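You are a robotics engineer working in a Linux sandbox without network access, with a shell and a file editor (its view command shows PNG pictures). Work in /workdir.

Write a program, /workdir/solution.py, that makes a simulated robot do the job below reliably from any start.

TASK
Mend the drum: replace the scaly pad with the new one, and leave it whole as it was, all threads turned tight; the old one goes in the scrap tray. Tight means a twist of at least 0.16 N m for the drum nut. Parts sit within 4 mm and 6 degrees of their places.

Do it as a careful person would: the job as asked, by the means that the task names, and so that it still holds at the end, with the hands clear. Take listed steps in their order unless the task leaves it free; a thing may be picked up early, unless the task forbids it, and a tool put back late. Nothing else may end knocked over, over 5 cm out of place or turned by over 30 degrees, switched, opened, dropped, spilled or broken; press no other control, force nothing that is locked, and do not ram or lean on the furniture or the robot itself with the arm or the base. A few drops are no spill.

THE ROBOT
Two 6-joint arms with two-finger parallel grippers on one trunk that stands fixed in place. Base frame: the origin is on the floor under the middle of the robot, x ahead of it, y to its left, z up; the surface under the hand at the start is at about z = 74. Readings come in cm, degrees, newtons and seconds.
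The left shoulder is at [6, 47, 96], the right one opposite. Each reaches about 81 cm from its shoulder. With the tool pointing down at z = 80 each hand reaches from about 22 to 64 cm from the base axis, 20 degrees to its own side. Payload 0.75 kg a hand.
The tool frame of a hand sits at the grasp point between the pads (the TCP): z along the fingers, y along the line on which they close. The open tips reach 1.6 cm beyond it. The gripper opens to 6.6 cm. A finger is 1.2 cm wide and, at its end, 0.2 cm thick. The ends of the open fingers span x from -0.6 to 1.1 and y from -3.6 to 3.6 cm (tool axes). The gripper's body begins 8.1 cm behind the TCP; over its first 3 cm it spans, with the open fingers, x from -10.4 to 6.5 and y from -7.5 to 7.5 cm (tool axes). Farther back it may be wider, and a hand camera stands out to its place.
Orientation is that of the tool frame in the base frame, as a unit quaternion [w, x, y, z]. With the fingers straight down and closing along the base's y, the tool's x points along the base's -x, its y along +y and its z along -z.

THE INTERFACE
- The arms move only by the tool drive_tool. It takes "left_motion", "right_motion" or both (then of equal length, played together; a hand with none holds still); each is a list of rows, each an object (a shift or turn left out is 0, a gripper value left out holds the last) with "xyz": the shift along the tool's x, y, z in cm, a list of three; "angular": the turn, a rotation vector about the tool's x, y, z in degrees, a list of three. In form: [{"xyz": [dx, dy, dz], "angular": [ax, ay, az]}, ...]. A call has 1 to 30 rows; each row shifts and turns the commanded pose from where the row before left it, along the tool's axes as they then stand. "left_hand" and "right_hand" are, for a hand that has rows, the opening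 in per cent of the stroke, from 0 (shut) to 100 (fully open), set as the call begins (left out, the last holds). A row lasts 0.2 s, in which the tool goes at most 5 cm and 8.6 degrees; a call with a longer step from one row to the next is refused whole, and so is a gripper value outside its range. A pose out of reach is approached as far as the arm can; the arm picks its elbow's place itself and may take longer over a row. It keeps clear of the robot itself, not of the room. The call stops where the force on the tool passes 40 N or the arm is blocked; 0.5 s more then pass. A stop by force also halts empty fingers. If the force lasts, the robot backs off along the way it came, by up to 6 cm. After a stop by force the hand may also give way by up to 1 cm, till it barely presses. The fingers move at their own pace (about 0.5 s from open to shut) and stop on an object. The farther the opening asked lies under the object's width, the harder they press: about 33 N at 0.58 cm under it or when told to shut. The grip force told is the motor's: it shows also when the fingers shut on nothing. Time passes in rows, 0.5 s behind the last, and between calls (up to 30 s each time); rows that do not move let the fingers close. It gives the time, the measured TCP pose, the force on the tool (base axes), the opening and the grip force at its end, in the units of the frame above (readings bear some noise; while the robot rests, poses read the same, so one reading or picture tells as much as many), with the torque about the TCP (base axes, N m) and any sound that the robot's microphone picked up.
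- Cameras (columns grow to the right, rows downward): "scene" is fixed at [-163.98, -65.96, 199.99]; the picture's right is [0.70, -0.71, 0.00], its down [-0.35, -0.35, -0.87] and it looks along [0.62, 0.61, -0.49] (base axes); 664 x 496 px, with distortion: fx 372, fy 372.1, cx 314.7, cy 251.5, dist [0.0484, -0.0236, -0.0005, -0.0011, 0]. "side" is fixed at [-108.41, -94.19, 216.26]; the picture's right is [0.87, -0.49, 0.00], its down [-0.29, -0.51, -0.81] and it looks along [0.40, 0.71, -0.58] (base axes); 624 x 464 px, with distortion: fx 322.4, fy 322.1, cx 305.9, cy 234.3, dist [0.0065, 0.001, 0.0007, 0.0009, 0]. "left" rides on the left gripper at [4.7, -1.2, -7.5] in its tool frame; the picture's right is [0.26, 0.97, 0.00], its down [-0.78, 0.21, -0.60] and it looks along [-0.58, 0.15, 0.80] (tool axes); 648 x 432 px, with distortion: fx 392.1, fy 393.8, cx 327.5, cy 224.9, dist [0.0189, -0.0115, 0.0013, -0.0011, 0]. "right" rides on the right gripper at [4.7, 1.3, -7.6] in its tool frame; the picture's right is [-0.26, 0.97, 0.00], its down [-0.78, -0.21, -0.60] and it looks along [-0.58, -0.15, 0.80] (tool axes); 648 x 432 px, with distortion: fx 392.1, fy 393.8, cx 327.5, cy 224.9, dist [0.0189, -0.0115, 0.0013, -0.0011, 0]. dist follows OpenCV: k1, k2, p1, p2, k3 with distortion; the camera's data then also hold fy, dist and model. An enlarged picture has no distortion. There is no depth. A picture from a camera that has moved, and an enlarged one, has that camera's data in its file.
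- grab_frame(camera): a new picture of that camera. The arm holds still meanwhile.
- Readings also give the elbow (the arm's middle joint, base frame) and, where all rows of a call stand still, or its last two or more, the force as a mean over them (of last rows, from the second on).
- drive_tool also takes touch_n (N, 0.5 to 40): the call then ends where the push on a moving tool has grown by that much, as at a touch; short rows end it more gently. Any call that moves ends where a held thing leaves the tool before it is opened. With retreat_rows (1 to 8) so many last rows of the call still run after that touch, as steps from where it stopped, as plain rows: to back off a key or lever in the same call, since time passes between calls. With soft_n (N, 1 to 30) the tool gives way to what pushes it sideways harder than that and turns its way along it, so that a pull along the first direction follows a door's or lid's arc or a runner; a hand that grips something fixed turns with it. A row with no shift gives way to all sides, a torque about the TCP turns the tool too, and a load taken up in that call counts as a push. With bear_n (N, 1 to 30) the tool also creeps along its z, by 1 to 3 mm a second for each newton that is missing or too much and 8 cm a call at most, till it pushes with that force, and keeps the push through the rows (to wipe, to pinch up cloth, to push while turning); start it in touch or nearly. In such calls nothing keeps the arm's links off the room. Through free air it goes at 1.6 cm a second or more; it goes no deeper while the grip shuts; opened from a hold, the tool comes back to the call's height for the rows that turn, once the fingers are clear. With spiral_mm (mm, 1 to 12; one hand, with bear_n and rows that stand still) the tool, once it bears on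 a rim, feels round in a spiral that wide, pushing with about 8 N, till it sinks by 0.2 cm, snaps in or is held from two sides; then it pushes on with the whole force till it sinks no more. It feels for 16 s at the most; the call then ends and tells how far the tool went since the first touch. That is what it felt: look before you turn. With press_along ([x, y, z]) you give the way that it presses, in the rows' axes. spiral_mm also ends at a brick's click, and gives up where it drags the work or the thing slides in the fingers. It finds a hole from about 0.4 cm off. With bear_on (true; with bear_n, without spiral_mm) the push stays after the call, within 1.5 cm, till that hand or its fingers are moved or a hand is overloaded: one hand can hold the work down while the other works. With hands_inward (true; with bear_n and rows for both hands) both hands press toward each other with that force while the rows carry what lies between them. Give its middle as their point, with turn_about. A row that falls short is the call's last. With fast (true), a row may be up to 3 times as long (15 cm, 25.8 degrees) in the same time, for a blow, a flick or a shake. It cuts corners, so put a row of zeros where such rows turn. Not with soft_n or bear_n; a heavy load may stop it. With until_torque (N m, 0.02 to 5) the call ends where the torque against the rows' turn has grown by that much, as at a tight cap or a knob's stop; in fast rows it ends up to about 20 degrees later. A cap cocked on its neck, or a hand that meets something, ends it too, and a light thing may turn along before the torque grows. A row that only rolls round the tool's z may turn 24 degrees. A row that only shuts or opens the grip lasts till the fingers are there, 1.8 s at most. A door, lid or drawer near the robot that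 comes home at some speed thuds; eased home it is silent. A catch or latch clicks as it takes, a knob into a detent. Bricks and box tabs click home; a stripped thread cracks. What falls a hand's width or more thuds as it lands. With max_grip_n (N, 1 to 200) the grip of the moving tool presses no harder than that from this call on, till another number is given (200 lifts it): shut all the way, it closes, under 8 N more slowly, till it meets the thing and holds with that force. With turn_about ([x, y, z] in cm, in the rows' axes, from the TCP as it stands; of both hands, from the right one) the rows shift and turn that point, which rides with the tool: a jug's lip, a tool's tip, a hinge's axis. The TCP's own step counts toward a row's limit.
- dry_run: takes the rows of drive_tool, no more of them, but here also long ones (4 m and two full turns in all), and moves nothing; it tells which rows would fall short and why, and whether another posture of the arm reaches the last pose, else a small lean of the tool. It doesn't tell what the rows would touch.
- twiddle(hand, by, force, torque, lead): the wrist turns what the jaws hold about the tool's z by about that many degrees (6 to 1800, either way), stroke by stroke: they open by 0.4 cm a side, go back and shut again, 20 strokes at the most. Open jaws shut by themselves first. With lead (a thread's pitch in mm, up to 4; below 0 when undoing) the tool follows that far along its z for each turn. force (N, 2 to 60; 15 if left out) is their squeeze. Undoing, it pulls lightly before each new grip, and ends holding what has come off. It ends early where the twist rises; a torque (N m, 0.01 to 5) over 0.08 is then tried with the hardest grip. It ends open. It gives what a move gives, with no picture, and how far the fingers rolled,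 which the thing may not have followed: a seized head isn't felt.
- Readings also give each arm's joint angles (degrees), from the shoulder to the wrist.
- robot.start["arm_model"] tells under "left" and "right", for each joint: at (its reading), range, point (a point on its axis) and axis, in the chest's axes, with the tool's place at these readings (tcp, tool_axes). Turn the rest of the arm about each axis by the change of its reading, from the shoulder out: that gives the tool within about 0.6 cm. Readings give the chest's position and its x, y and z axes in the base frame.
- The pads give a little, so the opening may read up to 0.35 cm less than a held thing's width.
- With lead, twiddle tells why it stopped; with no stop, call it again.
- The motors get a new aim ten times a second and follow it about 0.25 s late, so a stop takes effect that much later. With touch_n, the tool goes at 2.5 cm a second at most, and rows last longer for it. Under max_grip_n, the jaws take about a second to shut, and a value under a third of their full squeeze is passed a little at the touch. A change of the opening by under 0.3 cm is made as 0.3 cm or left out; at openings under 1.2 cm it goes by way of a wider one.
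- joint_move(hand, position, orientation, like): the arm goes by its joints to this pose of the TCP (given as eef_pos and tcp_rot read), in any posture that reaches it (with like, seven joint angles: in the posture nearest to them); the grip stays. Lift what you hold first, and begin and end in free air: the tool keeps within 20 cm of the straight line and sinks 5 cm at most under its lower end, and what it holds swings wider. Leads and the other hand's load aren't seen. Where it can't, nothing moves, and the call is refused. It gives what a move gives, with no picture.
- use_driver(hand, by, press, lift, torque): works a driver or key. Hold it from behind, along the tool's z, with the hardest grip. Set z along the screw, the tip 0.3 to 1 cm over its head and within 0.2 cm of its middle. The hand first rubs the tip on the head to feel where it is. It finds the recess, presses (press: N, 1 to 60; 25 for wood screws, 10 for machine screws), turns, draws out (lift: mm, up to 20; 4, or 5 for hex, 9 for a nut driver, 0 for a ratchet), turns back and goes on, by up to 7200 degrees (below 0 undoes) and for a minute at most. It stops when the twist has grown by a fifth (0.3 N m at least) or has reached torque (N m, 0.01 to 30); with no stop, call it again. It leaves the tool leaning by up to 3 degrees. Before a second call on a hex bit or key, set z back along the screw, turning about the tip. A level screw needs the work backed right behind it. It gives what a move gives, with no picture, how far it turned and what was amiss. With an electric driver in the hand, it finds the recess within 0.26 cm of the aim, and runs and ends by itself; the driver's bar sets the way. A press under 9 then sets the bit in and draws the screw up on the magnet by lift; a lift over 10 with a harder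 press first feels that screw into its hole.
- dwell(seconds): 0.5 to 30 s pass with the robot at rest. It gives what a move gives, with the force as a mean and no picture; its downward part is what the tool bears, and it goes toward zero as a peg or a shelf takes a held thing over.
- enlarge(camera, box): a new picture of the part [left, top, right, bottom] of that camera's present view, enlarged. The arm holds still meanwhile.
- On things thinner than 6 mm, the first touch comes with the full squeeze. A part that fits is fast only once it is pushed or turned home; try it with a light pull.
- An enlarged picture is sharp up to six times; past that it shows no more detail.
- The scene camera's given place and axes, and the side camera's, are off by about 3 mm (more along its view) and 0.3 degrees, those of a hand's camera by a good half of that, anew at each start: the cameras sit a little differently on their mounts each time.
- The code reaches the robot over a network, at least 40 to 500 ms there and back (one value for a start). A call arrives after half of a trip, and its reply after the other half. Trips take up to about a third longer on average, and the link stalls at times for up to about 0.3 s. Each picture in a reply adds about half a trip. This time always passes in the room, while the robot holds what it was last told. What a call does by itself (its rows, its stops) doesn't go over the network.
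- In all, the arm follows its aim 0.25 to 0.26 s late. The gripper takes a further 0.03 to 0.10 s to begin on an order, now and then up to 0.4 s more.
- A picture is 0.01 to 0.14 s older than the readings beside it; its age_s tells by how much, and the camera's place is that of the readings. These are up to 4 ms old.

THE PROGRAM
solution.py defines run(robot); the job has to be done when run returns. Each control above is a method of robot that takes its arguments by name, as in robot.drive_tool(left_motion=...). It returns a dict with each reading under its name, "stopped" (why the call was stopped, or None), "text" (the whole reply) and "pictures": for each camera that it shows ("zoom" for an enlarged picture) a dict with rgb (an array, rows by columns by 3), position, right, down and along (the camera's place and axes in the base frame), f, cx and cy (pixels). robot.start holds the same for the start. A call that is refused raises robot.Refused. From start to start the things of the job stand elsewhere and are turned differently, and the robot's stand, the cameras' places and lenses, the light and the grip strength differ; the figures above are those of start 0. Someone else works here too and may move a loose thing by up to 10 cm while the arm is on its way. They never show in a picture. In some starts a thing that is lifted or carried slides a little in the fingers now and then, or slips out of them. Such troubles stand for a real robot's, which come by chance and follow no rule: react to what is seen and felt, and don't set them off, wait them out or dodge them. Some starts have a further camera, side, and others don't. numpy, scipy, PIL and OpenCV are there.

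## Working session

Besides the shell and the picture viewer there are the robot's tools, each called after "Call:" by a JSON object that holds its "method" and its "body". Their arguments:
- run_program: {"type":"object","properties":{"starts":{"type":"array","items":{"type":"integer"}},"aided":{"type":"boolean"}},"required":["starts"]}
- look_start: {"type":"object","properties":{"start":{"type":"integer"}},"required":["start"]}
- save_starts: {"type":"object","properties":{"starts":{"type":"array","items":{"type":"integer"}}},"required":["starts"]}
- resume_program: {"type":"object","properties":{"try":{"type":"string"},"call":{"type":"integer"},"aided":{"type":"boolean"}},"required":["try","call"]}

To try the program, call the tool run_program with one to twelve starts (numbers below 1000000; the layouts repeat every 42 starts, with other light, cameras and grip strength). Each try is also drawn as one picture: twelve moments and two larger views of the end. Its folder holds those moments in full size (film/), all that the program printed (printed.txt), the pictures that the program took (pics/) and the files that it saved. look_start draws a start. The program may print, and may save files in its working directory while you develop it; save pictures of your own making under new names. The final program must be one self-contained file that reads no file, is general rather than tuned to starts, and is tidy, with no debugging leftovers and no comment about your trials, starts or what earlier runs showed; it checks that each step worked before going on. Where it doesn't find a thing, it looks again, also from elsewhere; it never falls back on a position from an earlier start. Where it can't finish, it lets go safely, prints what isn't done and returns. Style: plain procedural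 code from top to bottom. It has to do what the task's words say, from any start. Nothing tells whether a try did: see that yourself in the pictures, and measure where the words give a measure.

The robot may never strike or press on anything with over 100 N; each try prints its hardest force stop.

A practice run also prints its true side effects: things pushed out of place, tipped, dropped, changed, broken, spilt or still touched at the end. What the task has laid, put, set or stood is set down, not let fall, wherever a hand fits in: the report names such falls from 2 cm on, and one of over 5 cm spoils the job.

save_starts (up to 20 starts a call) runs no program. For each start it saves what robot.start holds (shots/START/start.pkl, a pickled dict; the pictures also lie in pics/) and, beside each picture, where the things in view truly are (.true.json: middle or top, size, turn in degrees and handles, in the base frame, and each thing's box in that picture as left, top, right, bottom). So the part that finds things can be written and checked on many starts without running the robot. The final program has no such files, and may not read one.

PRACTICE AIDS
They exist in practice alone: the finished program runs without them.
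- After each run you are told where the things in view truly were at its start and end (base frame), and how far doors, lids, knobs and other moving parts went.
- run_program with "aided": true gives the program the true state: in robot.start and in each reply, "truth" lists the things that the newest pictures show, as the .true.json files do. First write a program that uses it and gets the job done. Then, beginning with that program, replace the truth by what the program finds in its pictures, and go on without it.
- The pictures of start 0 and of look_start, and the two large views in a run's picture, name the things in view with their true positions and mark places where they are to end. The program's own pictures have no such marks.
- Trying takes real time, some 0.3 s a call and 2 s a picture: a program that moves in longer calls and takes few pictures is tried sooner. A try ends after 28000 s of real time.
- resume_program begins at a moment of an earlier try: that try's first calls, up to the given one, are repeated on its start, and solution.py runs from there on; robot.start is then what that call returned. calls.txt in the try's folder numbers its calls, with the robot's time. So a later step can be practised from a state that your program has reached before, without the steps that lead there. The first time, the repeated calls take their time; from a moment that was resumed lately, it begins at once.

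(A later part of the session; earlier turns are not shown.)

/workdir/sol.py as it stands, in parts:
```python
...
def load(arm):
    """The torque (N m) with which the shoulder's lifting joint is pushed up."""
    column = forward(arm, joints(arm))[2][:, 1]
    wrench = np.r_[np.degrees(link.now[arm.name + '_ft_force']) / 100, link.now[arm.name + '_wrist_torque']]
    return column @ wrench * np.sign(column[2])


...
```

```bash
cd /workdir && cat > tmp/leaf.py <<'EOF'
import pickle,glob,numpy as np
seen={}
for d in sorted(glob.glob('runs/0[456]*_start*')):
    s=int(d.split('start')[1])%42
    if s in seen: continue
    try: f=open(d+'/log.pkl','rb')
    except: continue
    T={}
    for i in range(90):
        try: n,name,k,r=pickle.load(f)
        except Exception: break
        for t in r.get('truth') or []: T.setdefault(t['name'],t)
    if 'drum leaflet' in T and 'scaly pad' in T:
        seen[s]=1; t=T['drum leaflet']; c=np.array(T['scaly pad']['centre'])
        print(s,c[:2],np.round(np.array(t['centre'])-c*[1,1,0],1),{k:v for k,v in t.items() if k in('size','tilt','turn','yaw')} if len(seen)>1 else t)
EOF
python3 tmp/leaf.py; grep -n "go_over\|carrying(" src/*.py
```

```text
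0 [41.5 -6. ] [ 28.6 -30.6  87.3] {'name': 'drum leaflet', 'centre': [70.1, -36.6, 87.3], 'size': [42.0, 19.3, 26.5], 'yaw': -104.0, 'tilt': 0, 'foot_top_z': [74.0, 100.5]}
33 [36.5 -6. ] [ 29.9 -23.9  87.3] {'size': [42.0, 19.3, 26.5], 'yaw': -80.0, 'tilt': 0}
34 [36.5 -1. ] [ 27.7 -30.5  87.3] {'size': [42.0, 19.3, 26.5], 'yaw': -98.0, 'tilt': 0}
35 [36.5  9. ] [ 34.5 -24.2  87.3] {'size': [42.0, 19.3, 26.5], 'yaw': -97.0, 'tilt': 0}
36 [36.5 -1. ] [ 30.9 -26.3  87.3] {'size': [42.0, 19.3, 26.5], 'yaw': -105.0, 'tilt': 0}
37 [41.5  4. ] [ 28.6 -22.2  87.3] {'size': [42.0, 19.3, 26.5], 'yaw': -87.0, 'tilt': 0}
16 [36.5 -1. ] [ 29.6 -27.1  87.3] {'size': [42.0, 19.3, 26.5], 'yaw': -93.0, 'tilt': 0}
17 [41.5 -6. ] [ 32.6 -26.6  87.3] {'size': [42.0, 19.3, 26.5], 'yaw': -82.0, 'tilt': 0}
18 [41.5  4. ] [ 25.6 -22.5  87.3] {'size': [42.0, 19.3, 26.5], 'yaw': -85.0, 'tilt': 0}
19 [41.5  4. ] [ 29.8 -24.1  87.3] {'size': [42.0, 19.3, 26.5], 'yaw': -101.0, 'tilt': 0}
20 [41.5 -6. ] [ 32.3 -24.9  87.3] {'size': [42.0, 19.3, 26.5], 'yaw': -83.0, 'tilt': 0}
38 [36.5 -6. ] [ 31.8 -27.5  87.3] {'size': [42.0, 19.3, 26.5], 'yaw': -104.0, 'tilt': 0}
39 [36.5  4. ] [ 22.8 -34.4  87.3] {'size': [42.0, 19.3, 26.5], 'yaw': -90.0, 'tilt': 0}
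10 [41.5  4. ] [ 24.  -33.4  87.3] {'size': [42.0, 19.3, 26.5], 'yaw': -87.0, 'tilt': 0}
26 [46.5  9. ] [ 33.4 -26.6  87.3] {'size': [42.0, 19.3, 26.5], 'yaw': -82.0, 'tilt': 0}
1 [36.5 -6. ] [ 29.5 -31.   87.3] {'size': [42.0, 19.3, 26.5], 'yaw': -74.0, 'tilt': 0}
2 [36.5 -6. ] [ 29.5 -30.   87.3] {'size': [42.0, 19.3, 26.5], 'yaw': -99.0, 'tilt': 0}
3 [41.5  4. ] [ 29.8 -25.   87.3] {'size': [42.0, 19.3, 26.5], 'yaw': -106.0, 'tilt': 0}
4 [36.5  4. ] [ 33.  -25.   87.3] {'size': [42.0, 19.3, 26.5], 'yaw': -105.0, 'tilt': 0}
5 [36.5 -1. ] [ 32.8 -25.5  87.3] {'size': [42.0, 19.3, 26.5], 'yaw': -74.0, 'tilt': 0}
6 [36.5 -1. ] [ 29.8 -28.7  87.3] {'size': [42.0, 19.3, 26.5], 'yaw': -80.0, 'tilt': 0}
7 [41.5  4. ] [ 33.1 -24.6  87.3] {'size': [42.0, 19.3, 26.5], 'yaw': -94.0, 'tilt': 0}
8 [41.5  4. ] [ 28.6 -28.3  87.3] {'size': [42.0, 19.3, 26.5], 'yaw': -91.0, 'tilt': 0}
9 [36.5 -1. ] [ 29.8 -25.7  87.3] {'size': [42.0, 19.3, 26.5], 'yaw': -90.0, 'tilt': 0}
11 [36.5 -1. ] [ 28.9 -26.1  87.3] {'size': [42.0, 19.3, 26.5], 'yaw': -84.0, 'tilt': 0}
12 [41.5  4. ] [ 30.7 -29.7  87.3] {'size': [42.0, 19.3, 26.5], 'yaw': -88.0, 'tilt': 0}
13 [36.5 -1. ] [ 26.5 -29.2  87.3] {'size': [42.0, 19.3, 26.5], 'yaw': -95.0, 'tilt': 0}
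14 [36.5  4. ] [ 27.1 -23.9  87.3] {'size': [42.0, 19.3, 26.5], 'yaw': -98.0, 'tilt': 0}
15 [36.5 -6. ] [ 25.8 -29.5  87.3] {'size': [42.0, 19.3, 26.5], 'yaw': -84.0, 'tilt': 0}
21 [36.5  4. ] [ 29.9 -29.3  87.3] {'size': [42.0, 19.3, 26.5], 'yaw': -108.0, 'tilt': 0}
22 [36.5 -6. ] [ 25.3 -33.2  87.3] {'size': [42.0, 19.3, 26.5], 'yaw': -96.0, 'tilt': 0}
23 [41.5  4. ] [ 28.4 -24.8  87.3] {'size': [42.0, 19.3, 26.5], 'yaw': -80.0, 'tilt': 0}
24 [41.5  4. ] [ 30.4 -27.3  87.3] {'size': [42.0, 19.3, 26.5], 'yaw': -80.0, 'tilt': 0}
25 [36.5 -6. ] [ 28.3 -25.3  87.3] {'size': [42.0, 19.3, 26.5], 'yaw': -94.0, 'tilt': 0}
27 [41.5  4. ] [ 29.5 -27.   87.3] {'size': [42.0, 19.3, 26.5], 'yaw': -90.0, 'tilt': 0}
28 [36.5 -1. ] [ 28.8 -22.5  87.3] {'size': [42.0, 19.3, 26.5], 'yaw': -84.0, 'tilt': 0}
29 [41.5  4. ] [ 30.9 -23.7  87.3] {'size': [42.0, 19.3, 26.5], 'yaw': -99.0, 'tilt': 0}
30 [41.5  4. ] [ 28.3 -31.   87.3] {'size': [42.0, 19.3, 26.5], 'yaw': -90.0, 'tilt': 0}
31 [36.5  9. ] [ 30.6 -25.3  87.3] {'size': [42.0, 19.3, 26.5], 'yaw': -104.0, 'tilt': 0}
32 [36.5 -6. ] [ 29.6 -25.6  87.3] {'size': [42.0, 19.3, 26.5], 'yaw': -80.0, 'tilt': 0}
src/b_arm.py:260:def go_over(arm, p, rot, **options):
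src/b_arm.py:274:    go_over(arm, at_height(arm.shoulder + 32 * heading(yaw), TABLE + 36), pointing(yaw, 0), opening=STROKE)
src/d_calib.py:43:        go_over(arm, p, rot, opening=STROKE)
src/f_parts.py:27:        go_over(arm, on_axle(arm, PIN_TOP + 5 + 3 * attempt), working(arm, arm.drum), opening=STROKE)
src/f_parts.py:79:def carrying(arm, foot):
src/f_parts.py:135:    reach(arm, *carrying(arm, at_height(foot, PIN_TOP + 3.5)))
src/f_parts.py:142:    go_over(arm, *carrying(arm, part.home + 4 * UP))
src/f_parts.py:144:    reach(arm, *carrying(arm, part.home + 1.2 * UP), 1.)
src/f_parts.py:216:            reach(arm, *carrying(arm, part.place + 4 * UP), 1.)
src/f_parts.py:227:            go_over(arm, *carrying(arm, on_axle(arm, PIN_TOP + 3.5)))
src/f_parts.py:231:            reach(arm, *carrying(arm, on_axle(arm, PIN_TOP - part.mouth + 1.)), 1.)
src/f_parts.py:233:        settle(arm, *carrying(arm, aim), .05, .2, 8)
src/f_parts.py:245:        settle(arm, *carrying(arm, at_height(rest_at, held_foot(arm)[2])), .07, .4, 3)
src/f_parts.py:246:        if held_foot(arm)[2] < rest_at[2] + 1 or slide(arm, *carrying(arm, rest_at + .5 * UP)):
src/g_fallen.py:196:    go_over(arm, above, rot, opening=part.width + 2)
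src/g_fallen.py:210:        go_over(arm, *to_home[0])
src/h_fasten.py:9:    go_over(arm, p - 9 * heading(yaw) + 3 * UP, rot, opening=0)
src/i_pads.py:155:        go_over(arm, p + 3 * axis, rot, opening=3.3)
```

```bash
cd /workdir; wc -l src/*.py; cat src/a_head.py src/b_arm.py
```

```text
  113 src/a_head.py
  274 src/b_arm.py
  331 src/c_eye.py
   74 src/d_calib.py
   75 src/e_survey.py
  253 src/f_parts.py
  217 src/g_fallen.py
  163 src/h_fasten.py
  257 src/i_pads.py
  143 src/j_job.py
 1900 total
"""Mend the drum: take off bush, nut, collar and wheel, change the pad, and build it up again.

Lengths are in cm, angles in degrees. The arms read their joints some degrees wrong, so each
arm is first calibrated on the drum's wheel, and every part is measured by a hand camera right
before it is gripped or put in place.
"""
from types import SimpleNamespace

import cv2
import numpy as np
from scipy.ndimage import gaussian_filter1d
from scipy.optimize import least_squares
from scipy.spatial.transform import Rotation

UP = np.array([0., 0., 1.])
UPRIGHT = np.eye(3)
UPTURNED = np.diag([1., -1., -1.])
TABLE = 74.0
BOARD = TABLE + 1.2
CAGE_TOP = TABLE + 13.2
PIN_TOP = TABLE + 21.6
CARRY = TABLE + 28
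PAD_CARRY = PIN_TOP + 4.5
STAND = (17.5, TABLE + 15.5)
STROKE = 6.6
PITCH = 10
PINCH = np.array([.25, 0, 1.2])
TOUCH = 2.2
THREAD = .125
NUT_RUN = .8
TIGHT = .17

# Parts as stacks of cylinders (radius, from, to), measured from their foot. "rings" are further edges
# (x, y, radius, height), "face" is the round face to search for (radius, height), "tint" is ln(red/green),
# ln(blue/green), and "likeness" is how well a thing must match to be taken for the part. "seat" is the
# foot's height on the drum. The fingers hold a part at the height "pinch", where it reads "width". Its hole
# narrows at the height "mouth", and finds the axle from "catch" off. A pad on the cage bears "squeeze" (N).
HOLES = [(2.6 * np.cos(a), 2.6 * np.sin(a), .79, 1.2) for a in np.radians(np.arange(0, 360, 60))]
WHEEL = SimpleNamespace(
    name='end wheel', solids=[(6.8, .8, 1.2), (1.2, 1.2, 2.8)],
    rings=HOLES + [(0, 0, 1.2, 2.8), (0, 0, 3.7, 0), (0, 0, 3.97, 0)] + [(x, y, radius, .8) for x, y, radius, _ in HOLES],
    face=(6.8, 1.2), bore=3.5, tint=(-.14, .08),
    seat=TABLE + 14.6, width=2.25, pinch=2.1, mouth=.8, catch=.3)
COLLAR = SimpleNamespace(
    name='thrust collar', solids=[(1.1, 0, 1.)], rings=[(0, 0, radius, z) for z in (1., 0) for radius in (1.1, .55)],
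    face=(1.1, 1.), bore=.5, tint=(.85, -.36), likeness=.6,
    seat=TABLE + 17.4, width=2.05, pinch=.75, mouth=0, catch=.25)
NUT = SimpleNamespace(
    name='drum nut', solids=[(.8, 0, .3), (1.47, .3, 1.4)],
    rings=[(0, 0, 1.47, 1.4), (0, 0, .43, 1.4), (0, 0, 1.47, .3), (0, 0, .8, 0), (0, 0, .43, 0)],
    face=(1.47, 1.4), bore=.45, tint=(.25, -.87), likeness=.4,
    seat=TABLE + 18.4, width=2.78, pinch=.85, mouth=0, catch=.17)
BUSH = SimpleNamespace(
    name='axle bush', solids=[(.85, 0, 1.73)], rings=[(0, 0, .85, 1.73), (0, 0, .85, 0)],
    face=(.85, 1.73), bore=0, tint=(.03, -.08), likeness=.69,
    seat=TABLE + 20.05, width=1.6, pinch=1., mouth=0, catch=.14)
PAD = SimpleNamespace(
    name='new pad', solids=[(6.2, .2, 11.8)], rings=[(0, 0, 6.2, 11.8), (0, 0, 4.27, 11.8)],
    face=(6.2, 11.8), bore=4.4, tint=(-.42, .18),
    seat=TABLE + 3.4, width=1.9, squeeze=4)
OLD_PAD = SimpleNamespace(**dict(vars(PAD), name='scaly pad', tint=(.1, -.28), squeeze=10))
ORDER = [WHEEL, COLLAR, NUT, BUSH]
TRAY_TINT = (.97, -.13)
TABLE_TINT = (-.07, -.02)

# Half the sizes of the scrap tray and of the kit's board, and the board's middle as seen from the axle.
TRAY_HALF, BOARD_HALF, BOARD_MIDDLE = (9, 9.5), (16, 38), (-4.5, 0)

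# How far a part may be from where it is expected: three shifts and three turns, as fit() takes them.
UNKNOWN = (3, 3, 2, 5, 5, 10)
ON_TABLE = (1, 1, .3, 1, 1, 10)
ON_DRUM = (1, 1, .5, 2, 2, 10)
IN_HAND = (.3, .08, .2, .15, .15, 10)
ON_AXLE = (.05, .08, .3, .3, .3, 10)
FALLEN = (1, 1, .6, 3, 3, 10)
COCKED = (4, 4, 4, 20, 20, 10)

# The order in which places round about an aim are tried.
ROUND_ABOUT = np.array([(x, y, 0) for x, y in (
    (0, 0), (1, 0), (-1, 0), (0, 1), (0, -1), (0, 0), (2, 0), (-2, 0), (1.4, 1.2), (-1.4, -1.2),
    (1.4, -1.2), (-1.4, 1.2), (0, 2), (0, -2), (3, 0), (-3, 0))])

# Shares of a fitted outline that must lie on edges.
FAIR, GOOD = .55, .8

# The camera's place and the edges of the open fingers (outer edge, tip, inner edge) on the right hand.
MOUNT = np.array([4.7, 1.25, -7.55])
FINGERS = np.array([[[1.081, -4.433, 0], [.885, -3.267, 1.551], [-.138, -3.267, 1.551], [-1.381, -3.741, -1]],
                    [[1.137, 4.249, 0], [.919, 3.289, 1.552], [-.127, 3.278, 1.551], [-1.478, 3.692, -1]]])

# Points on the outside of a hand, in its tool frame: on its rail, camera, motor and wrist, and on a shut finger.
BODY = np.array([(x, side * y, z) for side in (-1, 1) for x, y, z in (
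    (2, 7.5, -8), (-2, 7.5, -8), (6.5, 3, -7), (-6, 4, -9.5), (-10.4, 4, -9.5), (-10.4, 0, -9.5), (4, 3, -14), (0, 4, -14))])
FINGER = ((-.2, .2, 1.55), (.9, .2, 1.55), (-.8, .7, .3), (1.1, .7, .3), (-1.4, 1.2, -1), (1.2, 1.2, -1), (-2.7, 2.3, -3.5),
          (1.5, 2.3, -3.5))

# How far each joint trails its command, held back by friction.
SLACK = np.array([.3, .7, .5, .15, .05, .3])
JOINTS = [0, 1, 3, 4, 5, 6]

link = SimpleNamespace(robot=None, now=None, heard='')


class Trouble(Exception):
    """A step did not work."""


class OutOfReach(Trouble):
    """The arm fell short of a pose without meeting anything."""


class Astray(Trouble):
    """A part is out of sight, or lies where it can't be gripped."""


# ---------------------------------------------------------------- kinematics

def turn(vector):
    return cv2.Rodrigues(np.radians(np.asarray(vector, float)))[0]


def turn_vector(matrix):
    return Rotation.from_matrix(matrix).as_rotvec(degrees=True)


def heading(angle):
    return np.array([np.cos(np.radians(angle)), np.sin(np.radians(angle)), 0])


def at_height(point, z):
    return np.array([point[0], point[1], z], float)


def new_arm(name, start):
    model = start['arm_model'][name]
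    chest = np.array(start['chest position'], float)
    axes = np.array(model['axis'], float)[JOINTS]
    points = np.array(model['point'], float)[JOINTS] + chest
    return SimpleNamespace(
        name=name, side=1 if name == 'left' else -1, at=np.array(model['at'], float)[JOINTS],
        limits=np.array(model['range'], float)[JOINTS], axes=axes / np.linalg.norm(axes, axis=1)[:, None],
        points=points, shoulder=points[1], tcp=np.array(model['tcp']) + chest,
        frame=Rotation.from_matrix(np.array(model['tool_axes']).T).as_matrix(),
        offset=np.zeros(6), lag=np.zeros(6), sightings=[], drum=None, holds=None)


def forward(arm, q):
    """Tool position, tool axes and Jacobian (per degree) at the joint angles q."""
    rot, shift, axes, points = np.eye(3), np.zeros(3), [], []
    for axis, point, angle in zip(arm.axes, arm.points, q - arm.at):
        axes.append(rot @ axis)
        points.append(rot @ point + shift)
        step = turn(axis * angle)
        shift = shift + rot @ (point - step @ point)
        rot = rot @ step
    p = rot @ arm.tcp + shift
    return p, rot @ arm.frame, np.vstack([np.radians(np.cross(axes, p - np.array(points)).T), np.array(axes).T])


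def read_pose(arm):
    w, x, y, z = link.now[arm.name + '_tcp_rot']
    return np.array(link.now[arm.name + '_eef_pos'], float), Rotation.from_quat([x, y, z, w]).as_matrix()


def joints(arm):
    """The joint readings, refined by the more finely given tool position."""
    q = np.array(link.now[arm.name + '_joint angles'], float)[JOINTS]
    p, rot = read_pose(arm)
    p0, rot0, jacobian = forward(arm, q)
    weight = np.array([100, 100, 100, 24, 24, 24.])
    miss = np.r_[p - p0, turn_vector(rot @ rot0.T)]
    return q + np.linalg.lstsq(np.vstack([jacobian * weight[:, None], 28 * np.eye(6)]),
                               np.r_[miss * weight, np.zeros(6)], rcond=None)[0]


def pose(arm):
    """Where the tool truly is, as far as the calibration tells."""
    return forward(arm, joints(arm) + arm.offset)[:2]


def held_foot(arm):
    p, rot = pose(arm)
    return p + rot @ arm.holds.p


def inverse(arm, p, rot, q):
    """Joint readings, near q, at which the tool truly has the given pose."""
    for _ in range(60):
        p0, rot0, jacobian = forward(arm, q + arm.offset)
        miss = np.r_[p - p0, turn_vector(rot @ rot0.T)]
        if np.abs(miss).max() < 1e-3:
            break
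        step = np.linalg.solve(jacobian.T @ jacobian + 1e-5 * np.eye(6), jacobian.T @ miss)
        q = np.clip(q + step * min(1, 15 / np.abs(step).max()), arm.limits[:, 0] + 3, arm.limits[:, 1] - 3)
    return q


def bearing(arm, point):
    return np.degrees(np.arctan2(point[1] - arm.shoulder[1], point[0] - arm.shoulder[0]))


def pointing(yaw, pitch):
    """Tool axes for fingers that point down, raised by pitch toward the direction yaw."""
    return turn([0, 0, yaw]) @ turn([0, -pitch, 0]) @ np.diag([-1., 1., -1.])


def stretch(arm, p, rot):
    """Distance from the shoulder to the wrist."""
    return np.linalg.norm(p - 20 * rot[:, 2] - arm.shoulder)


# ---------------------------------------------------------------- motion

def drive(arm, rows, opening=None, **options):
    """Play the rows. False if the arm was stopped or fell short."""
    if opening is not None:
        options[arm.name + '_hand'] = float(np.clip(100 * opening / STROKE, 0, 100))
    for first in range(0, len(rows), 30):
        try:
            link.now = link.robot.drive_tool(**{arm.name + '_motion': rows[first:first + 30]}, **options)
        except link.robot.Refused as refusal:
            raise Trouble('a move was refused: %s' % refusal)
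        text, stopped = link.now['text'], link.now['stopped']
        link.heard += ''.join(line for line in text.splitlines() if line.startswith('heard'))
        if stopped:
            arm.lag = np.zeros(6)
        if arm.holds and link.now[arm.name + '_opening'] < arm.holds.least:
            part = arm.holds.part
            part.place, part.axes, part.fallen, arm.holds = held_foot(arm), UPRIGHT, True, None
            raise Trouble('the %s slipped out of the fingers' % part.name)
        if arm.holds and 'left the tool' in (stopped or ''):
            raise Trouble('the %s came loose in the fingers' % arm.holds.part.name)
        if stopped or 'out of reach' in text:
            return False
    return True


def rows_between(arm, q0, q1, step):
    """Rows that lead on a straight line from the pose at q0 to the pose at q1."""
    (p0, rot, _), (p1, rot1, _) = forward(arm, q0), forward(arm, q1)
    twist = turn_vector(rot.T @ rot1)
    count = int(max(1, np.ceil(np.linalg.norm(p1 - p0) / step), np.ceil(np.linalg.norm(twist) / min(8.4, 5 * step))))
    rows = []
    for _ in range(count):
        rows.append({'xyz': (rot.T @ (p1 - p0) / count).tolist(), 'angular': (twist / count).tolist()})
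        rot = rot @ turn(twist / count)
    return rows


def path(arm, q, p, rot, step):
    """Joint readings along the straight way from the pose at q to the given pose."""
    p0, rot0, _ = forward(arm, q + arm.offset)
    twist = turn_vector(rot @ rot0.T)
    count = int(max(1, np.ceil(np.linalg.norm(p - p0) / step), np.ceil(np.linalg.norm(twist) / 7)))
    way = [q]
    for share in np.arange(1, count + 1) / count:
        way.append(inverse(arm, p0 + share * (p - p0), turn(share * twist) @ rot0, way[-1]))
    return way[1:]


def can_go(arm, poses):
    """Whether the arm gets through these poses within its joints' ranges and with its wrist bent."""
    if not all(24 < stretch(arm, p, rot) < 57.5 for p, rot in poses):
        return False
    q = joints(arm)
    for p, rot in poses:
        way = np.array(path(arm, q, p, rot, 3.))
        if (way < arm.limits[:, 0] + 6).any() or (way > arm.limits[:, 1] - 6).any() or way[:, 4].min() < 8:
            return False
        q = way[-1]
    return True


def travel(arm, p, rot, step=3., **options):
    """One straight move, with the joints' lag allowed for; it ends within some millimetres."""
    q, rows = joints(arm), []
    for after in path(arm, q, p, rot, step):
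        lag = np.clip(arm.lag + 6 * (after - q), -SLACK, SLACK)
        rows += rows_between(arm, q + arm.lag, after + lag, 1.6 * step)
        q, arm.lag = after, lag
    return drive(arm, rows, **options)


def nudge(arm, change, first=np.zeros(6)):
    """Change the joints' commands a little, the part "first" ahead of the rest, and keep track of their lag."""
    q = joints(arm)
    rows = rows_between(arm, q, q + first, 1.6) if np.abs(first).max() > .25 else []
    rows += rows_between(arm, q + first * bool(rows), q + change, .6)
    done = drive(arm, rows + [{}])
    moved = joints(arm) - q
    if done:
        arm.lag = np.where(np.abs(moved) > .15, SLACK * np.sign(moved), np.clip(arm.lag + change - moved, -SLACK, SLACK))
    return done, moved


def settle(arm, p, rot, across, along, tries, limit=np.inf):
    """Bring the tool to a nearby pose, moving as few joints as will do, while its load stays under limit."""
    weight = np.array([50, 50, 20, 1.7, 1.7, 1.7])
    for _ in range(tries):
        p0, rot0, jacobian = forward(arm, joints(arm) + arm.offset)
        miss = np.r_[p - p0, turn_vector(rot @ rot0.T)]
        if np.hypot(*miss[:2]) < across and abs(miss[2]) < along and np.linalg.norm(miss[3:]) < 1.3:
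            return
        best = np.inf
        for choice in np.ndindex(2, 2, 2, 2):
            used = np.flatnonzero(choice[:3] + (1, 1) + choice[3:])
            system = np.vstack([jacobian[:, used] * weight[:, None], .3 * np.eye(len(used))])
            wish = np.r_[miss * weight, np.zeros(len(used))]
            x = np.linalg.lstsq(system, wish, rcond=None)[0]
            cost = ((system @ x - wish) ** 2).sum() + .7 * len(used)
            if cost < best:
                best, need = cost, np.zeros(6)
                need[used] = x
        take_up = np.where(need != 0, .9 * SLACK * np.sign(need) - arm.lag, -.3 * arm.lag)
        done, moved = nudge(arm, .9 * need + take_up, take_up)
        if not done or load(arm) > limit:
            return
        stuck = (np.abs(need) > .1) & (np.abs(moved) < .1)
        arm.lag -= stuck * np.sign(need) * SLACK * .25


def grip(arm, opening, force=200):
    drive(arm, [{}] * 3, opening, max_grip_n=force)
    return link.now[arm.name + '_opening']


def load(arm):
    """The torque (N m) with which the shoulder's lifting joint is pushed up."""
    column = forward(arm, joints(arm))[2][:, 1]
    wrench = np.r_[np.degrees(link.now[arm.name + '_ft_force']) / 100, link.now[arm.name + '_wrist_torque']]
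    return column @ wrench * np.sign(column[2])


def heave(arm, angle):
    """Raise (or lower) the arm by its lifting joint alone, which keeps the tool from straying sideways."""
    change = np.zeros(6)
    change[1] = angle * np.sign(forward(arm, joints(arm))[2][2, 1])
    return nudge(arm, change)[0]


def dive(arm, depth, limit=TOUCH):
    """Sink in small steps. True if the tool got that deep, False if it met something before."""
    bottom = pose(arm)[0][2] - depth
    for _ in range(30):
        if not heave(arm, -.3) or load(arm) > limit:
            break
        if pose(arm)[0][2] < bottom:
            return True
    return False


def ease(arm, rise=0.):
    """Take the pressure off whatever the tool bears on, and rise by so much."""
    top = pose(arm)[0][2] + rise
    for _ in range(20):
        if load(arm) < .3 * TOUCH and (not rise or pose(arm)[0][2] > top):
            break
        heave(arm, .5)


def reach(arm, p, rot, step=3., **options):
    """Travel to a pose; it is trouble if the arm doesn't get there."""
    for _ in range(2):
        travel(arm, p, rot, step, **options)
        there, axes = pose(arm)
        if np.linalg.norm(there - p) < 1.6 and np.linalg.norm(turn_vector(axes @ rot.T)) < 7:
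            return
        if link.now['stopped']:
            raise Trouble('the %s arm was stopped on its way to %s' % (arm.name, np.round(p)))
    raise OutOfReach('the %s arm could not get to %s' % (arm.name, np.round(p)))


def go_over(arm, p, rot, **options):
    """Go to a pose by way of a height that clears the drum."""
    here, axes = pose(arm)
    far = np.linalg.norm((p - here)[:2]) > 12
    height = max(CARRY if far else min(here[2], p[2]), p[2] if p[2] < CARRY else CARRY)
    if here[2] < height - 1.5:
        reach(arm, at_height(here, height), axes)
    if p[2] < height - 1.5:
        reach(arm, at_height(p, height), rot)
    reach(arm, p, rot, **options)


def rest(arm):
    yaw = -20 * arm.side
    go_over(arm, at_height(arm.shoulder + 32 * heading(yaw), TABLE + 36), pointing(yaw, 0), opening=STROKE)
```

```bash
cd /workdir; cat src/f_parts.py src/g_fallen.py
```

```text
# ---------------------------------------------------------------- handling the wheel and the small parts

def on_axle(arm, z):
    """The point of the drum's axis at the height z, by this arm's last sight of the drum."""
    return arm.drum + (z - WHEEL.seat) * UP


def off_axle(arm, point):
    return np.linalg.norm((point - arm.drum)[:2])


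def working(arm, place, swing=0):
    return pointing(bearing(arm, place) + swing, PITCH)


def note_drum(arm, wheel):
    """Take the axle's place, at the height of its thread, from a close sight of the wheel."""
    arm.drum = wheel.p + 5.5 * (wheel.rot[:, 2] - UP)


def see_on_axle(arm, part):
    """Measure the drum from close above. Gives the wheel if the part is on the axle, else None."""
    shape = stack([], ORDER[1:ORDER.index(part) + 1])
    for attempt in range(3):
        go_over(arm, on_axle(arm, PIN_TOP + 5 + 3 * attempt), working(arm, arm.drum), opening=STROKE)
        view = look(arm)
        wheel = locate(view, WHEEL, arm.drum, 2.5, ON_DRUM, shape)
        if wheel and abs(wheel.p[2] - WHEEL.seat) < 1:
            note_drum(arm, wheel)
            foot = on_axle(arm, part.seat + NUT_RUN / 2 * (part is NUT))
            return wheel if part is WHEEL or has_colour(view, part, foot) else None
    if part is not WHEEL:
        raise Trouble('the drum could not be measured')


def hover(arm, part, foot, rot):
    """Stand with the open fingers just over a part."""
    p = foot + (part.pinch + 1.5) * UP - rot @ PINCH
    reach(arm, p, rot, 1.5, opening=part.width + 2)
    settle(arm, p, rot, .2, .5, 3)


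def close_on(arm, part, foot, axes=UPRIGHT, widths=None):
    """Grip a part across its width, or across any width in the range that is given."""
    p, rot = pose(arm)
    width, (least, most) = grip(arm, 0), widths or (part.width, part.width)
    if not least - .35 < width < most + .35:
        raise Trouble('the fingers did not close on the %s as they should' % part.name)
    arm.holds = SimpleNamespace(part=part, p=rot.T @ (foot - p) * [1, 0, 1], rot=rot.T @ axes, least=width - .6)


def come_down(arm, p, rot):
    """Settle on a pose from just over it, but no lower than what is under the fingers lets them."""
    settle(arm, p, rot, .08, .12, 8, TOUCH)
    if link.now['stopped']:
        raise Trouble('something is in the way of the fingers')
    if load(arm) > TOUCH:
        ease(arm)


def pinch(arm, part, foot, axes, rot):
    """Come down on a standing part and grip it."""
    come_down(arm, foot + part.pinch * UP - rot @ PINCH, rot)
    close_on(arm, part, foot, axes)


def see_held(arm, view):
    """Measure how the part sits in the fingers, and mark what it hides in the view."""
    held = arm.holds
    shifts = [view.rot @ [x, 0, z] for x in (-.3, 0, .3) for z in (-.3, 0, .3, .6)]
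    found = refit(view, held.part, view.tcp + view.rot @ held.p, view.rot @ held.rot, IN_HAND, shifts)
    if found:
        held.p, held.rot = view.rot.T @ (found.p - view.tcp), view.rot.T @ found.rot
    cover(view, view.tcp + (held.p + rims(held.part) @ held.rot.T) @ view.rot.T, 5)


def carrying(arm, foot):
    """The tool's pose at which the held part stands upright with its foot at the given place."""
    rot = working(arm, foot)
    rot = turn(np.degrees(np.cross(rot @ arm.holds.rot[:, 2], UP))) @ rot
    return foot - rot @ arm.holds.p, rot


def slide(arm, p, rot):
    """Go straight up or down in short steps, as along the axle. False if something is in the way."""
    start = pose(arm)[0][2]
    for z in np.linspace(start, p[2], int(np.ceil(abs(p[2] - start) / 1.4)) + 1)[1:]:
        travel(arm, at_height(p, z), rot, .7)
        settle(arm, at_height(p, z), rot, .15, .5, 2)
        if abs(load(arm)) > 2.5 * TOUCH:
            return False
    return True


def go_up(arm, height):
    p, rot = pose(arm)
    reach(arm, p + height * UP, rot, 1.)


def open_on(arm, gap):
    """Open the fingers by so much."""
    part = arm.holds.part
    part.place, arm.holds = held_foot(arm), None
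    grip(arm, part.width + gap)


def let_go(arm):
    ease(arm)
    open_on(arm, 2)
    go_up(arm, 4)


def see_wheel_below(arm):
    """With a part in the hand, measure that part and the wheel under it."""
    view, part = look(arm), arm.holds.part
    see_held(arm, view)
    return part is not WHEEL and locate(view, WHEEL, arm.drum, 1.5, ON_DRUM, stack([], ORDER[1:ORDER.index(part)]))


def lift_off(arm):
    """Draw the held part up off the axle."""
    part = arm.holds.part
    foot = at_height(arm.drum, PIN_TOP - part.mouth + .8)
    p, rot = pose(arm)
    if part is NUT:
        slide(arm, p + 1.2 * UP, rot)
        wheel = see_wheel_below(arm)
        if wheel and wheel.p[2] > arm.drum[2] + .55:
            slide(arm, p, rot)
            raise Trouble('the nut is still on its thread')
    if not slide(arm, at_height(p, (foot - rot @ arm.holds.p)[2]), rot):
        raise Trouble('the %s sticks on the axle' % part.name)
    reach(arm, *carrying(arm, at_height(foot, PIN_TOP + 3.5)))
    see_held(arm, look(arm))


def set_down(arm):
    """Stand the held part on its place on the table."""
    part = arm.holds.part
    go_over(arm, *carrying(arm, part.home + 4 * UP))
    see_held(arm, look(arm))
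    reach(arm, *carrying(arm, part.home + 1.2 * UP), 1.)
    if dive(arm, 2.5):
        raise Trouble('the %s did not meet the table' % part.name)
    let_go(arm)


def off_board(arm, points):
    """How far points lie beside the kit's board; below 0 they are over it."""
    return (np.abs((points - arm.drum)[..., :2] - BOARD_MIDDLE) - BOARD_HALF).max(-1)


def off_tray(points):
    return (np.abs(points - OLD_PAD.home)[..., :2] - TRAY_HALF).max(-1)


def obstacles(arm, points, taken):
    """For the robot's stand and each thing on the table but the one to be taken: how far the points lie
    beside it, and how far above it."""
    rounds = [(arm.drum, 7, WHEEL.seat), (arm.drum, 1.5, PIN_TOP)]
    rounds += [(thing.place, thing.face[0], thing.place[2] + thing.face[1])
               for thing in ORDER + [PAD, OLD_PAD] if thing is not taken and off_axle(arm, thing.place) > 2]
    bodies = [(np.linalg.norm((points - centre)[:, :2], axis=1) - radius, top) for centre, radius, top in rounds]
    bodies += [(points[:, 0] - STAND[0], STAND[1]), (off_board(arm, points), BOARD),
               (off_tray(points) if off_tray(taken.place) > 0 else -.4 - off_tray(points), BOARD + 3.5)]
    return [(beside, points[:, 2] - top) for beside, top in bodies]


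def clearance(arm, taken, p, rot):
    """How far the hand's body at this pose stays off all obstacles."""
    return min(np.maximum(beside, above).min() for beside, above in obstacles(arm, p + BODY @ rot.T, taken))


def finger_room(arm, taken, p, rot):
    """How far the fingers at this pose, opened for a part, stay beside all that stands higher than they do."""
    points = np.array([(x, side * (taken.width / 2 + 1 + y), z) for side in (-1, 1) for x, y, z in FINGER])
    return min(beside[above < -.2].min(initial=9) for beside, above in obstacles(arm, p + points @ rot.T, taken))


def clear_way(arm, part):
    """Tool axes with which a standing part can be picked up in the usual way. None if there is no room for that."""
    for swing in (0, 30, -30, 60, -60, 90):
        rot = working(arm, part.place, swing)
        p = part.place + part.pinch * UP - rot @ PINCH
        room = min(clearance(arm, part, p, rot), finger_room(arm, part, p, rot))
        if room > 1 and off_axle(arm, part.place) > 12 and stretch(arm, at_height(p, CARRY), rot) < 58:
            return rot


def pick_up(arm, part):
    """Find a part that is off the drum, stand it up on a free place if need be, and lift it."""
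    again = False
    for _ in range(10):
        if part.fallen or clear_way(arm, part) is None:
            found = hunt(arm, part)
            part.place = found.p
            part.fallen = again or found.rot[2, 2] < .8 or clear_way(arm, part) is None
            again = not part.fallen
            if part.fallen:
                rescue(arm, part, found)
                continue
        view = view_from(arm, part.place + part.face[1] * UP, PITCH, 13 + part.face[0])
        found = locate(view, part, part.place, 3)
        if not found or np.linalg.norm(found.p - part.place) > 1.2:
            part.place, part.fallen = found.p if found else part.place, not found
            continue
        part.place = found.p
        rot = clear_way(arm, part)
        if rot is None:
            continue
        hover(arm, part, found.p, rot)
        if refit(look(arm), part, found.p, found.rot, ON_TABLE, []):
            pinch(arm, part, found.p, found.rot, rot)
            reach(arm, *carrying(arm, part.place + 4 * UP), 1.)
            see_held(arm, look(arm))
            return
    raise Trouble('the %s could not be picked up' % part.name)


def thread_on(arm):
    """Get the hole of the held part over the axle's tip."""
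    part = arm.holds.part
    for number, shift in enumerate(ROUND_ABOUT):
        if number % 5 == 0:
            go_over(arm, *carrying(arm, on_axle(arm, PIN_TOP + 3.5)))
            wheel = see_wheel_below(arm)
            if wheel:
                note_drum(arm, wheel)
            reach(arm, *carrying(arm, on_axle(arm, PIN_TOP - part.mouth + 1.)), 1.)
        aim = on_axle(arm, PIN_TOP - part.mouth + .4) + part.catch * turn(bearing(arm, arm.drum) * UP) @ shift
        settle(arm, *carrying(arm, aim), .05, .2, 8)
        if dive(arm, held_foot(arm)[2] - aim[2] + 1.):
            return
        ease(arm, aim[2] - held_foot(arm)[2] + .1)
    raise Trouble('the %s did not go onto the axle' % part.name)


def put_on(arm, height):
    """Thread the held part onto the axle and work it down till its foot rests at that height."""
    thread_on(arm)
    for shift in ROUND_ABOUT[:10]:
        rest_at = on_axle(arm, height) + .15 * shift
        settle(arm, *carrying(arm, at_height(rest_at, held_foot(arm)[2])), .07, .4, 3)
        if held_foot(arm)[2] < rest_at[2] + 1 or slide(arm, *carrying(arm, rest_at + .5 * UP)):
            dive(arm, 1.5)
        if held_foot(arm)[2] < rest_at[2] - .7:
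            break
        if held_foot(arm)[2] < rest_at[2] + .45:
            return
        ease(arm, .2)
    raise Trouble('the %s does not come to rest on its seat' % arm.holds.part.name)


# ---------------------------------------------------------------- parts that have fallen

def length(part):
    return part.solids[-1][2]


def blobs(view, part, centre, radius):
    """Places on the level plane through centre where something of the part's size and colour stands out."""
    size = part.face[0]
    places, colours, free = plan(view, centre, radius + 3 * size, size / 5)
    inner = cv2.GaussianBlur(colours, (0, 0), 3)
    contrast = np.log((inner + 4) / (cv2.medianBlur(np.uint8(colours), 27) + 4.))
    contrast = contrast.min(2) if part is BUSH else np.linalg.norm(contrast - contrast.mean(2, keepdims=True), axis=2)
    score = contrast * np.exp(-.5 * ((tint(inner) - part.tint) ** 2).sum(2) / .3 ** 2)
    score *= free & (np.linalg.norm(places - centre, axis=2) < radius)
    peaks = (score == cv2.dilate(score, np.ones((11, 11)))) & (score > max(.03, .4 * score.max()))
    return places[peaks][np.argsort(-score[peaks])[:3]]


def candidates(view, part, centre, radius):
    """Where a part's middle may be: at the best round face, or at one of the blobs."""
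    half = part.face[1] / 2 * UP
    return np.vstack([spot(view, part, centre - half, radius)[:1] + half, blobs(view, part, centre, radius)])


def end_for_end(views, fits):
    """Whether fits of the bush are the wrong way round. It is a cap, and its dark hole belongs at its foot."""
    holes, facings = [0], []
    for view, found in zip(views, fits):
        ray = view.eye - found.p
        facings.append(found.rot[:, 2] @ ray / np.linalg.norm(ray))
        size = 2 * int(.4 * view.focal[0] / np.linalg.norm(ray)) + 1
        shade = 2 * np.log(cv2.GaussianBlur(view.image.mean(2), (0, 0), 1.5) + 4)
        dips = cv2.morphologyEx(shade, cv2.MORPH_BLACKHAT, cv2.getStructuringElement(cv2.MORPH_ELLIPSE, (size, size)))
        end = project(view, found.p + length(BUSH) * found.rot[:, 2] * (facings[-1] > 0))
        holes.append((abs(facings[-1]) > .2) * sample(dips, end + size / 12 * ROUND_ABOUT[None, :, :2]).max())
    return (max(holes) > .5) == (max(facings, key=abs) > 0)


def fit_ways(view, part, middle):
    """For each way in which a part can stand or lie, its best fit near middle."""
    ways = [UPRIGHT] + [UPTURNED] * (part is NUT)
    ways += [turn(yaw * UP) @ turn([0, 90, 0]) for yaw in range(0, 360 if part is NUT else 180, 30)]
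    nearer = at_height(view.eye - middle, 0) / np.linalg.norm((view.eye - middle)[:2])
    starts = [place + shift * nearer for place in candidates(view, part, middle, 2.5)[:3] for shift in (0, .5, 1)]
    return [best_of(fit([view], part, start - length(part) / 2 * rot[:, 2], rot, FALLEN, (20, 14, 9, 6, 4, 3, 2))
                    for start in starts) for rot in ways if starts]


def centre_of(part, found):
    return found.p + length(part) / 2 * found.rot[:, 2]


def likeness(view, part, found):
    """The share of a fitted outline that lies on edges, less how far the colour within it is off the part's."""
    within = .75 * (found.p + rims(part) @ found.rot.T) + .25 * centre_of(part, found)
    return found.support - np.median(np.linalg.norm(tint(sample(view.image, project(view, within)[None])) - part.tint, axis=2))


def triangulate(views, centres, lowest):
    """The place, not under the height lowest, at which several views put a thing, or None if they disagree.
    Each view tells the direction better than the distance."""
    rays = [(centre - view.eye) / np.linalg.norm(centre - view.eye) for centre, view in zip(centres, views)]
    weights = [np.eye(3) - .9 * np.outer(ray, ray) for ray in rays]
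    place = np.linalg.solve(sum(weights), sum(weight @ centre for weight, centre in zip(weights, centres)))
    if all(np.linalg.norm(weight @ (centre - place)) < .7 for weight, centre in zip(weights, centres)):
        return place + max(lowest - place[2], 0) * sum(rays) / sum(rays)[2]


def examine(arm, part, middle):
    """Look at a place enlarged, from several sides. Gives the part's foot and axes, or None if it isn't there."""
    views, rows = [], []
    for swing in (0, -35, 35, -70, 70):
        view = zoom(arm, view_from(arm, middle, 0, 41, swing), middle, 6)
        row = fit_ways(view, part, middle)
        if row and likeness(view, part, best_of(row)) > part.likeness:
            views.append(view)
            rows.append(row)
            middle = centre_of(part, best_of(row))
        if len(views) == 3 or swing == 35 and not views:
            break
    if len(views) < 2:
        return None
    fits = max(zip(*rows), key=lambda fits: sum(found.merit for found in fits))
    found, floor = best_of(fits), TABLE if off_board(arm, middle) > -.8 else BOARD
    height = length(part) / 2 if abs(found.rot[2, 2]) > .7 else part.face[0]
    middle = triangulate(views, [centre_of(part, each) for each in fits], floor + height)
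    if middle is None:
        return None
    if part is BUSH and end_for_end(views, fits):
        found.rot = found.rot @ UPTURNED
    found.p = middle - length(part) / 2 * found.rot[:, 2]
    return found


def in_reach(arm, place, margin):
    return np.linalg.norm((place - arm.shoulder)[:2]) < 60 + margin and STAND[0] - margin < place[0] < 60 + margin


def hunt(arm, part):
    """Search ever farther round the place where a part was last, and first on top of what stands near it."""
    if part is WHEEL:
        found = search(arm, part, at_height(part.place, TABLE), 22, UNKNOWN)
        return best_of([found, fit([look(arm)], part, found.p + 2 * found.rot[:, 2], found.rot @ UPTURNED, UNKNOWN)])
    tops = [thing.place + (thing.face[1] + .7) * UP for thing in (WHEEL, PAD, OLD_PAD) if off_axle(arm, thing.place) > 2]
    tops.append(on_axle(arm, WHEEL.seat + WHEEL.face[1] + .7))
    areas = [(top, 7.5, 0) for top in tops if np.linalg.norm((top - part.place)[:2]) < 20 and top[2] > TABLE + 5]
    shifts = ROUND_ABOUT[np.r_[0, 0, 0:5, 8:12, 6:8, 12:14]]
    areas += [(at_height(part.place + 11 * shift, BOARD + .2), 16, (0, 55, -55)[number % 3])
              for number, shift in enumerate(shifts)]
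    tried = []
    for gaze, radius, swing in areas:
        if not in_reach(arm, gaze, 5):
            continue
        for middle in candidates(view_from(arm, gaze, -10, 40, swing), part, gaze, radius):
            if in_reach(arm, middle, 1) and all(np.linalg.norm(middle - other) > 1 for other in tried):
                tried.append(middle)
                found = examine(arm, part, middle)
                if found:
                    return found
    raise Astray('the %s was not found' % part.name)


def grasps(arm, part, point, axis):
    """Ways to take a part that has this axis, those first that tip it farthest toward upright: the
    hand's heading, and its pitch at taking and at leaving."""
    if abs(axis[2]) < .5:
        top = np.degrees(np.arctan2(axis[1], axis[0]))
        raising, lowering, tips = [top], [top + 180], (70, 55)
        others = [top + 90, top - 90], [top + swing for swing in range(0, 360, 15) if swing % 90]
    else:
        swings = sorted(range(-165, 181, 15), key=lambda swing: abs(abs(swing) - 85))
        raising = lowering = [bearing(arm, point) + swing for swing in swings]
        others, tips = [], [88] if axis[2] < 0 else []
    if part is WHEEL and tips:
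        return [(yaw, first, last) for first, last in ((-42, 72), (50, -60)) for yaw in raising]
    ways = []
    for tip in tips:
        ways += [(yaw, 46 - tip, 46) for yaw in raising] + [(yaw, tip - 42, -42) for yaw in lowering]
    for yaws in (raising + lowering, *others):
        ways += [(yaw, pitch, pitch) for pitch in (0, 25, -20, 40, -35) for yaw in yaws]
    return ways


def taking(part, found, rot):
    """Where a tool with these axes pinches a part as it lies: an upturned wheel by the ring on its underside."""
    axis = found.rot[:, 2]
    if part is WHEEL and axis[2] < 0:
        return found.p + 3.83 * np.cross(axis, np.cross(rot[:, 1], axis)) - rot @ PINCH
    return found.p + axis * (part.pinch if axis[2] > .5 else length(part) / 2 - .15 * (axis[2] < -.5)) - rot @ PINCH


def leaving(part, found, rot):
    """Where a tool with these axes holds the part just over its free place, and where it goes after letting go.
    An upturned wheel is tipped past its edge, and rolls over to the side when it is let go."""
    p = part.home + (1.5 + (part.pinch if found.rot[2, 2] > .5 else part.face[0])) * UP - rot @ PINCH
    if part is WHEEL and found.rot[2, 2] < 0:
        p = p + 7 * rot[:, 1]
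        return [(p, rot), (p - 10 * at_height(rot[:, 2], 0) - 1.5 * UP, rot)]
    return [(p, rot), (p + 2.5 * UP, rot)]


def rescue_route(arm, part, found):
    """The hand's poses down to a part, and down to its free place and away."""
    def room(way):
        return min(.5, finger_room(arm, part, taking(part, found, pointing(*way[:2])), pointing(*way[:2])))

    start = pose(arm)
    above = part.home + 11 * UP, pointing(bearing(arm, part.home), 0)
    for yaw, first, last in sorted(grasps(arm, part, found.p, found.rot[:, 2]), key=room, reverse=True):
        take = pointing(yaw, first)
        p, back = taking(part, found, take), -take[:, 2]
        to_part = [start, (at_height(p + 7 * back, start[0][2]), take), (p + 7 * back, take), (p + 2.5 * back, take), (p, take)]
        if min(min(clearance(arm, part, *step) - 1, finger_room(arm, part, *step) + .3) for step in to_part) < 0:
            continue
        for side in (90, -90, 50, -50):
            leave = pointing(bearing(arm, part.home) + side, last)
            to_home = [above, (above[0], leave)] + leaving(part, found, leave)
            if min(clearance(arm, part, *step) for step in to_home[2:]) > 1 and can_go(arm, to_part + to_part[::-1] + to_home):
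                return to_part, to_home
    raise Astray('the %s lies where it cannot be gripped' % part.name)


def rescue(arm, part, found):
    """Bring a part that lies askew or in a tight spot to a free place, and tip it toward upright on the way."""
    choose_places(arm, [part], 8)
    nearest = min(np.linalg.norm((found.p - other)[:2]) for other in (arm.drum, PAD.place, OLD_PAD.place))
    crowded = nearest < 20 or found.p[0] < STAND[0] + 8
    above = at_height(found.p, PIN_TOP + 4 if crowded else TABLE + 13)
    for pitch in sorted(range(-40, 61, 5), key=abs):
        rot = pointing(bearing(arm, found.p), pitch)
        if 27 < stretch(arm, above, rot) < 56:
            break
    go_over(arm, above, rot, opening=part.width + 2)
    to_part, to_home = rescue_route(arm, part, found)
    for p, rot in to_part[1:-1]:
        reach(arm, p, rot, 1.5)
    view = look(arm)
    found = refit(blurred(view), part, found.p, found.rot, ON_TABLE, .5 * ROUND_ABOUT[1:14])
    if found:
        found = refit(view, part, found.p, found.rot, ON_TABLE, []) or found
        come_down(arm, taking(part, found, rot), rot)
        askew = (.3, .3) if part is WHEEL else (min(length(part), part.width), np.hypot(length(part), part.width))
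        close_on(arm, part, found.p, UPRIGHT, askew if found.rot[2, 2] < .5 else None)
    for p, rot in to_part[2::-1]:
        reach(arm, p, rot, 1.5)
    if found:
        go_over(arm, *to_home[0])
        for p, rot in to_home[1:3]:
            reach(arm, p, rot, 1.5)
        dive(arm, 3.)
        ease(arm)
        open_on(arm, 2)
        for p, rot in to_home[3:] + to_home[1::-1]:
            reach(arm, p, rot, 1.5)
```

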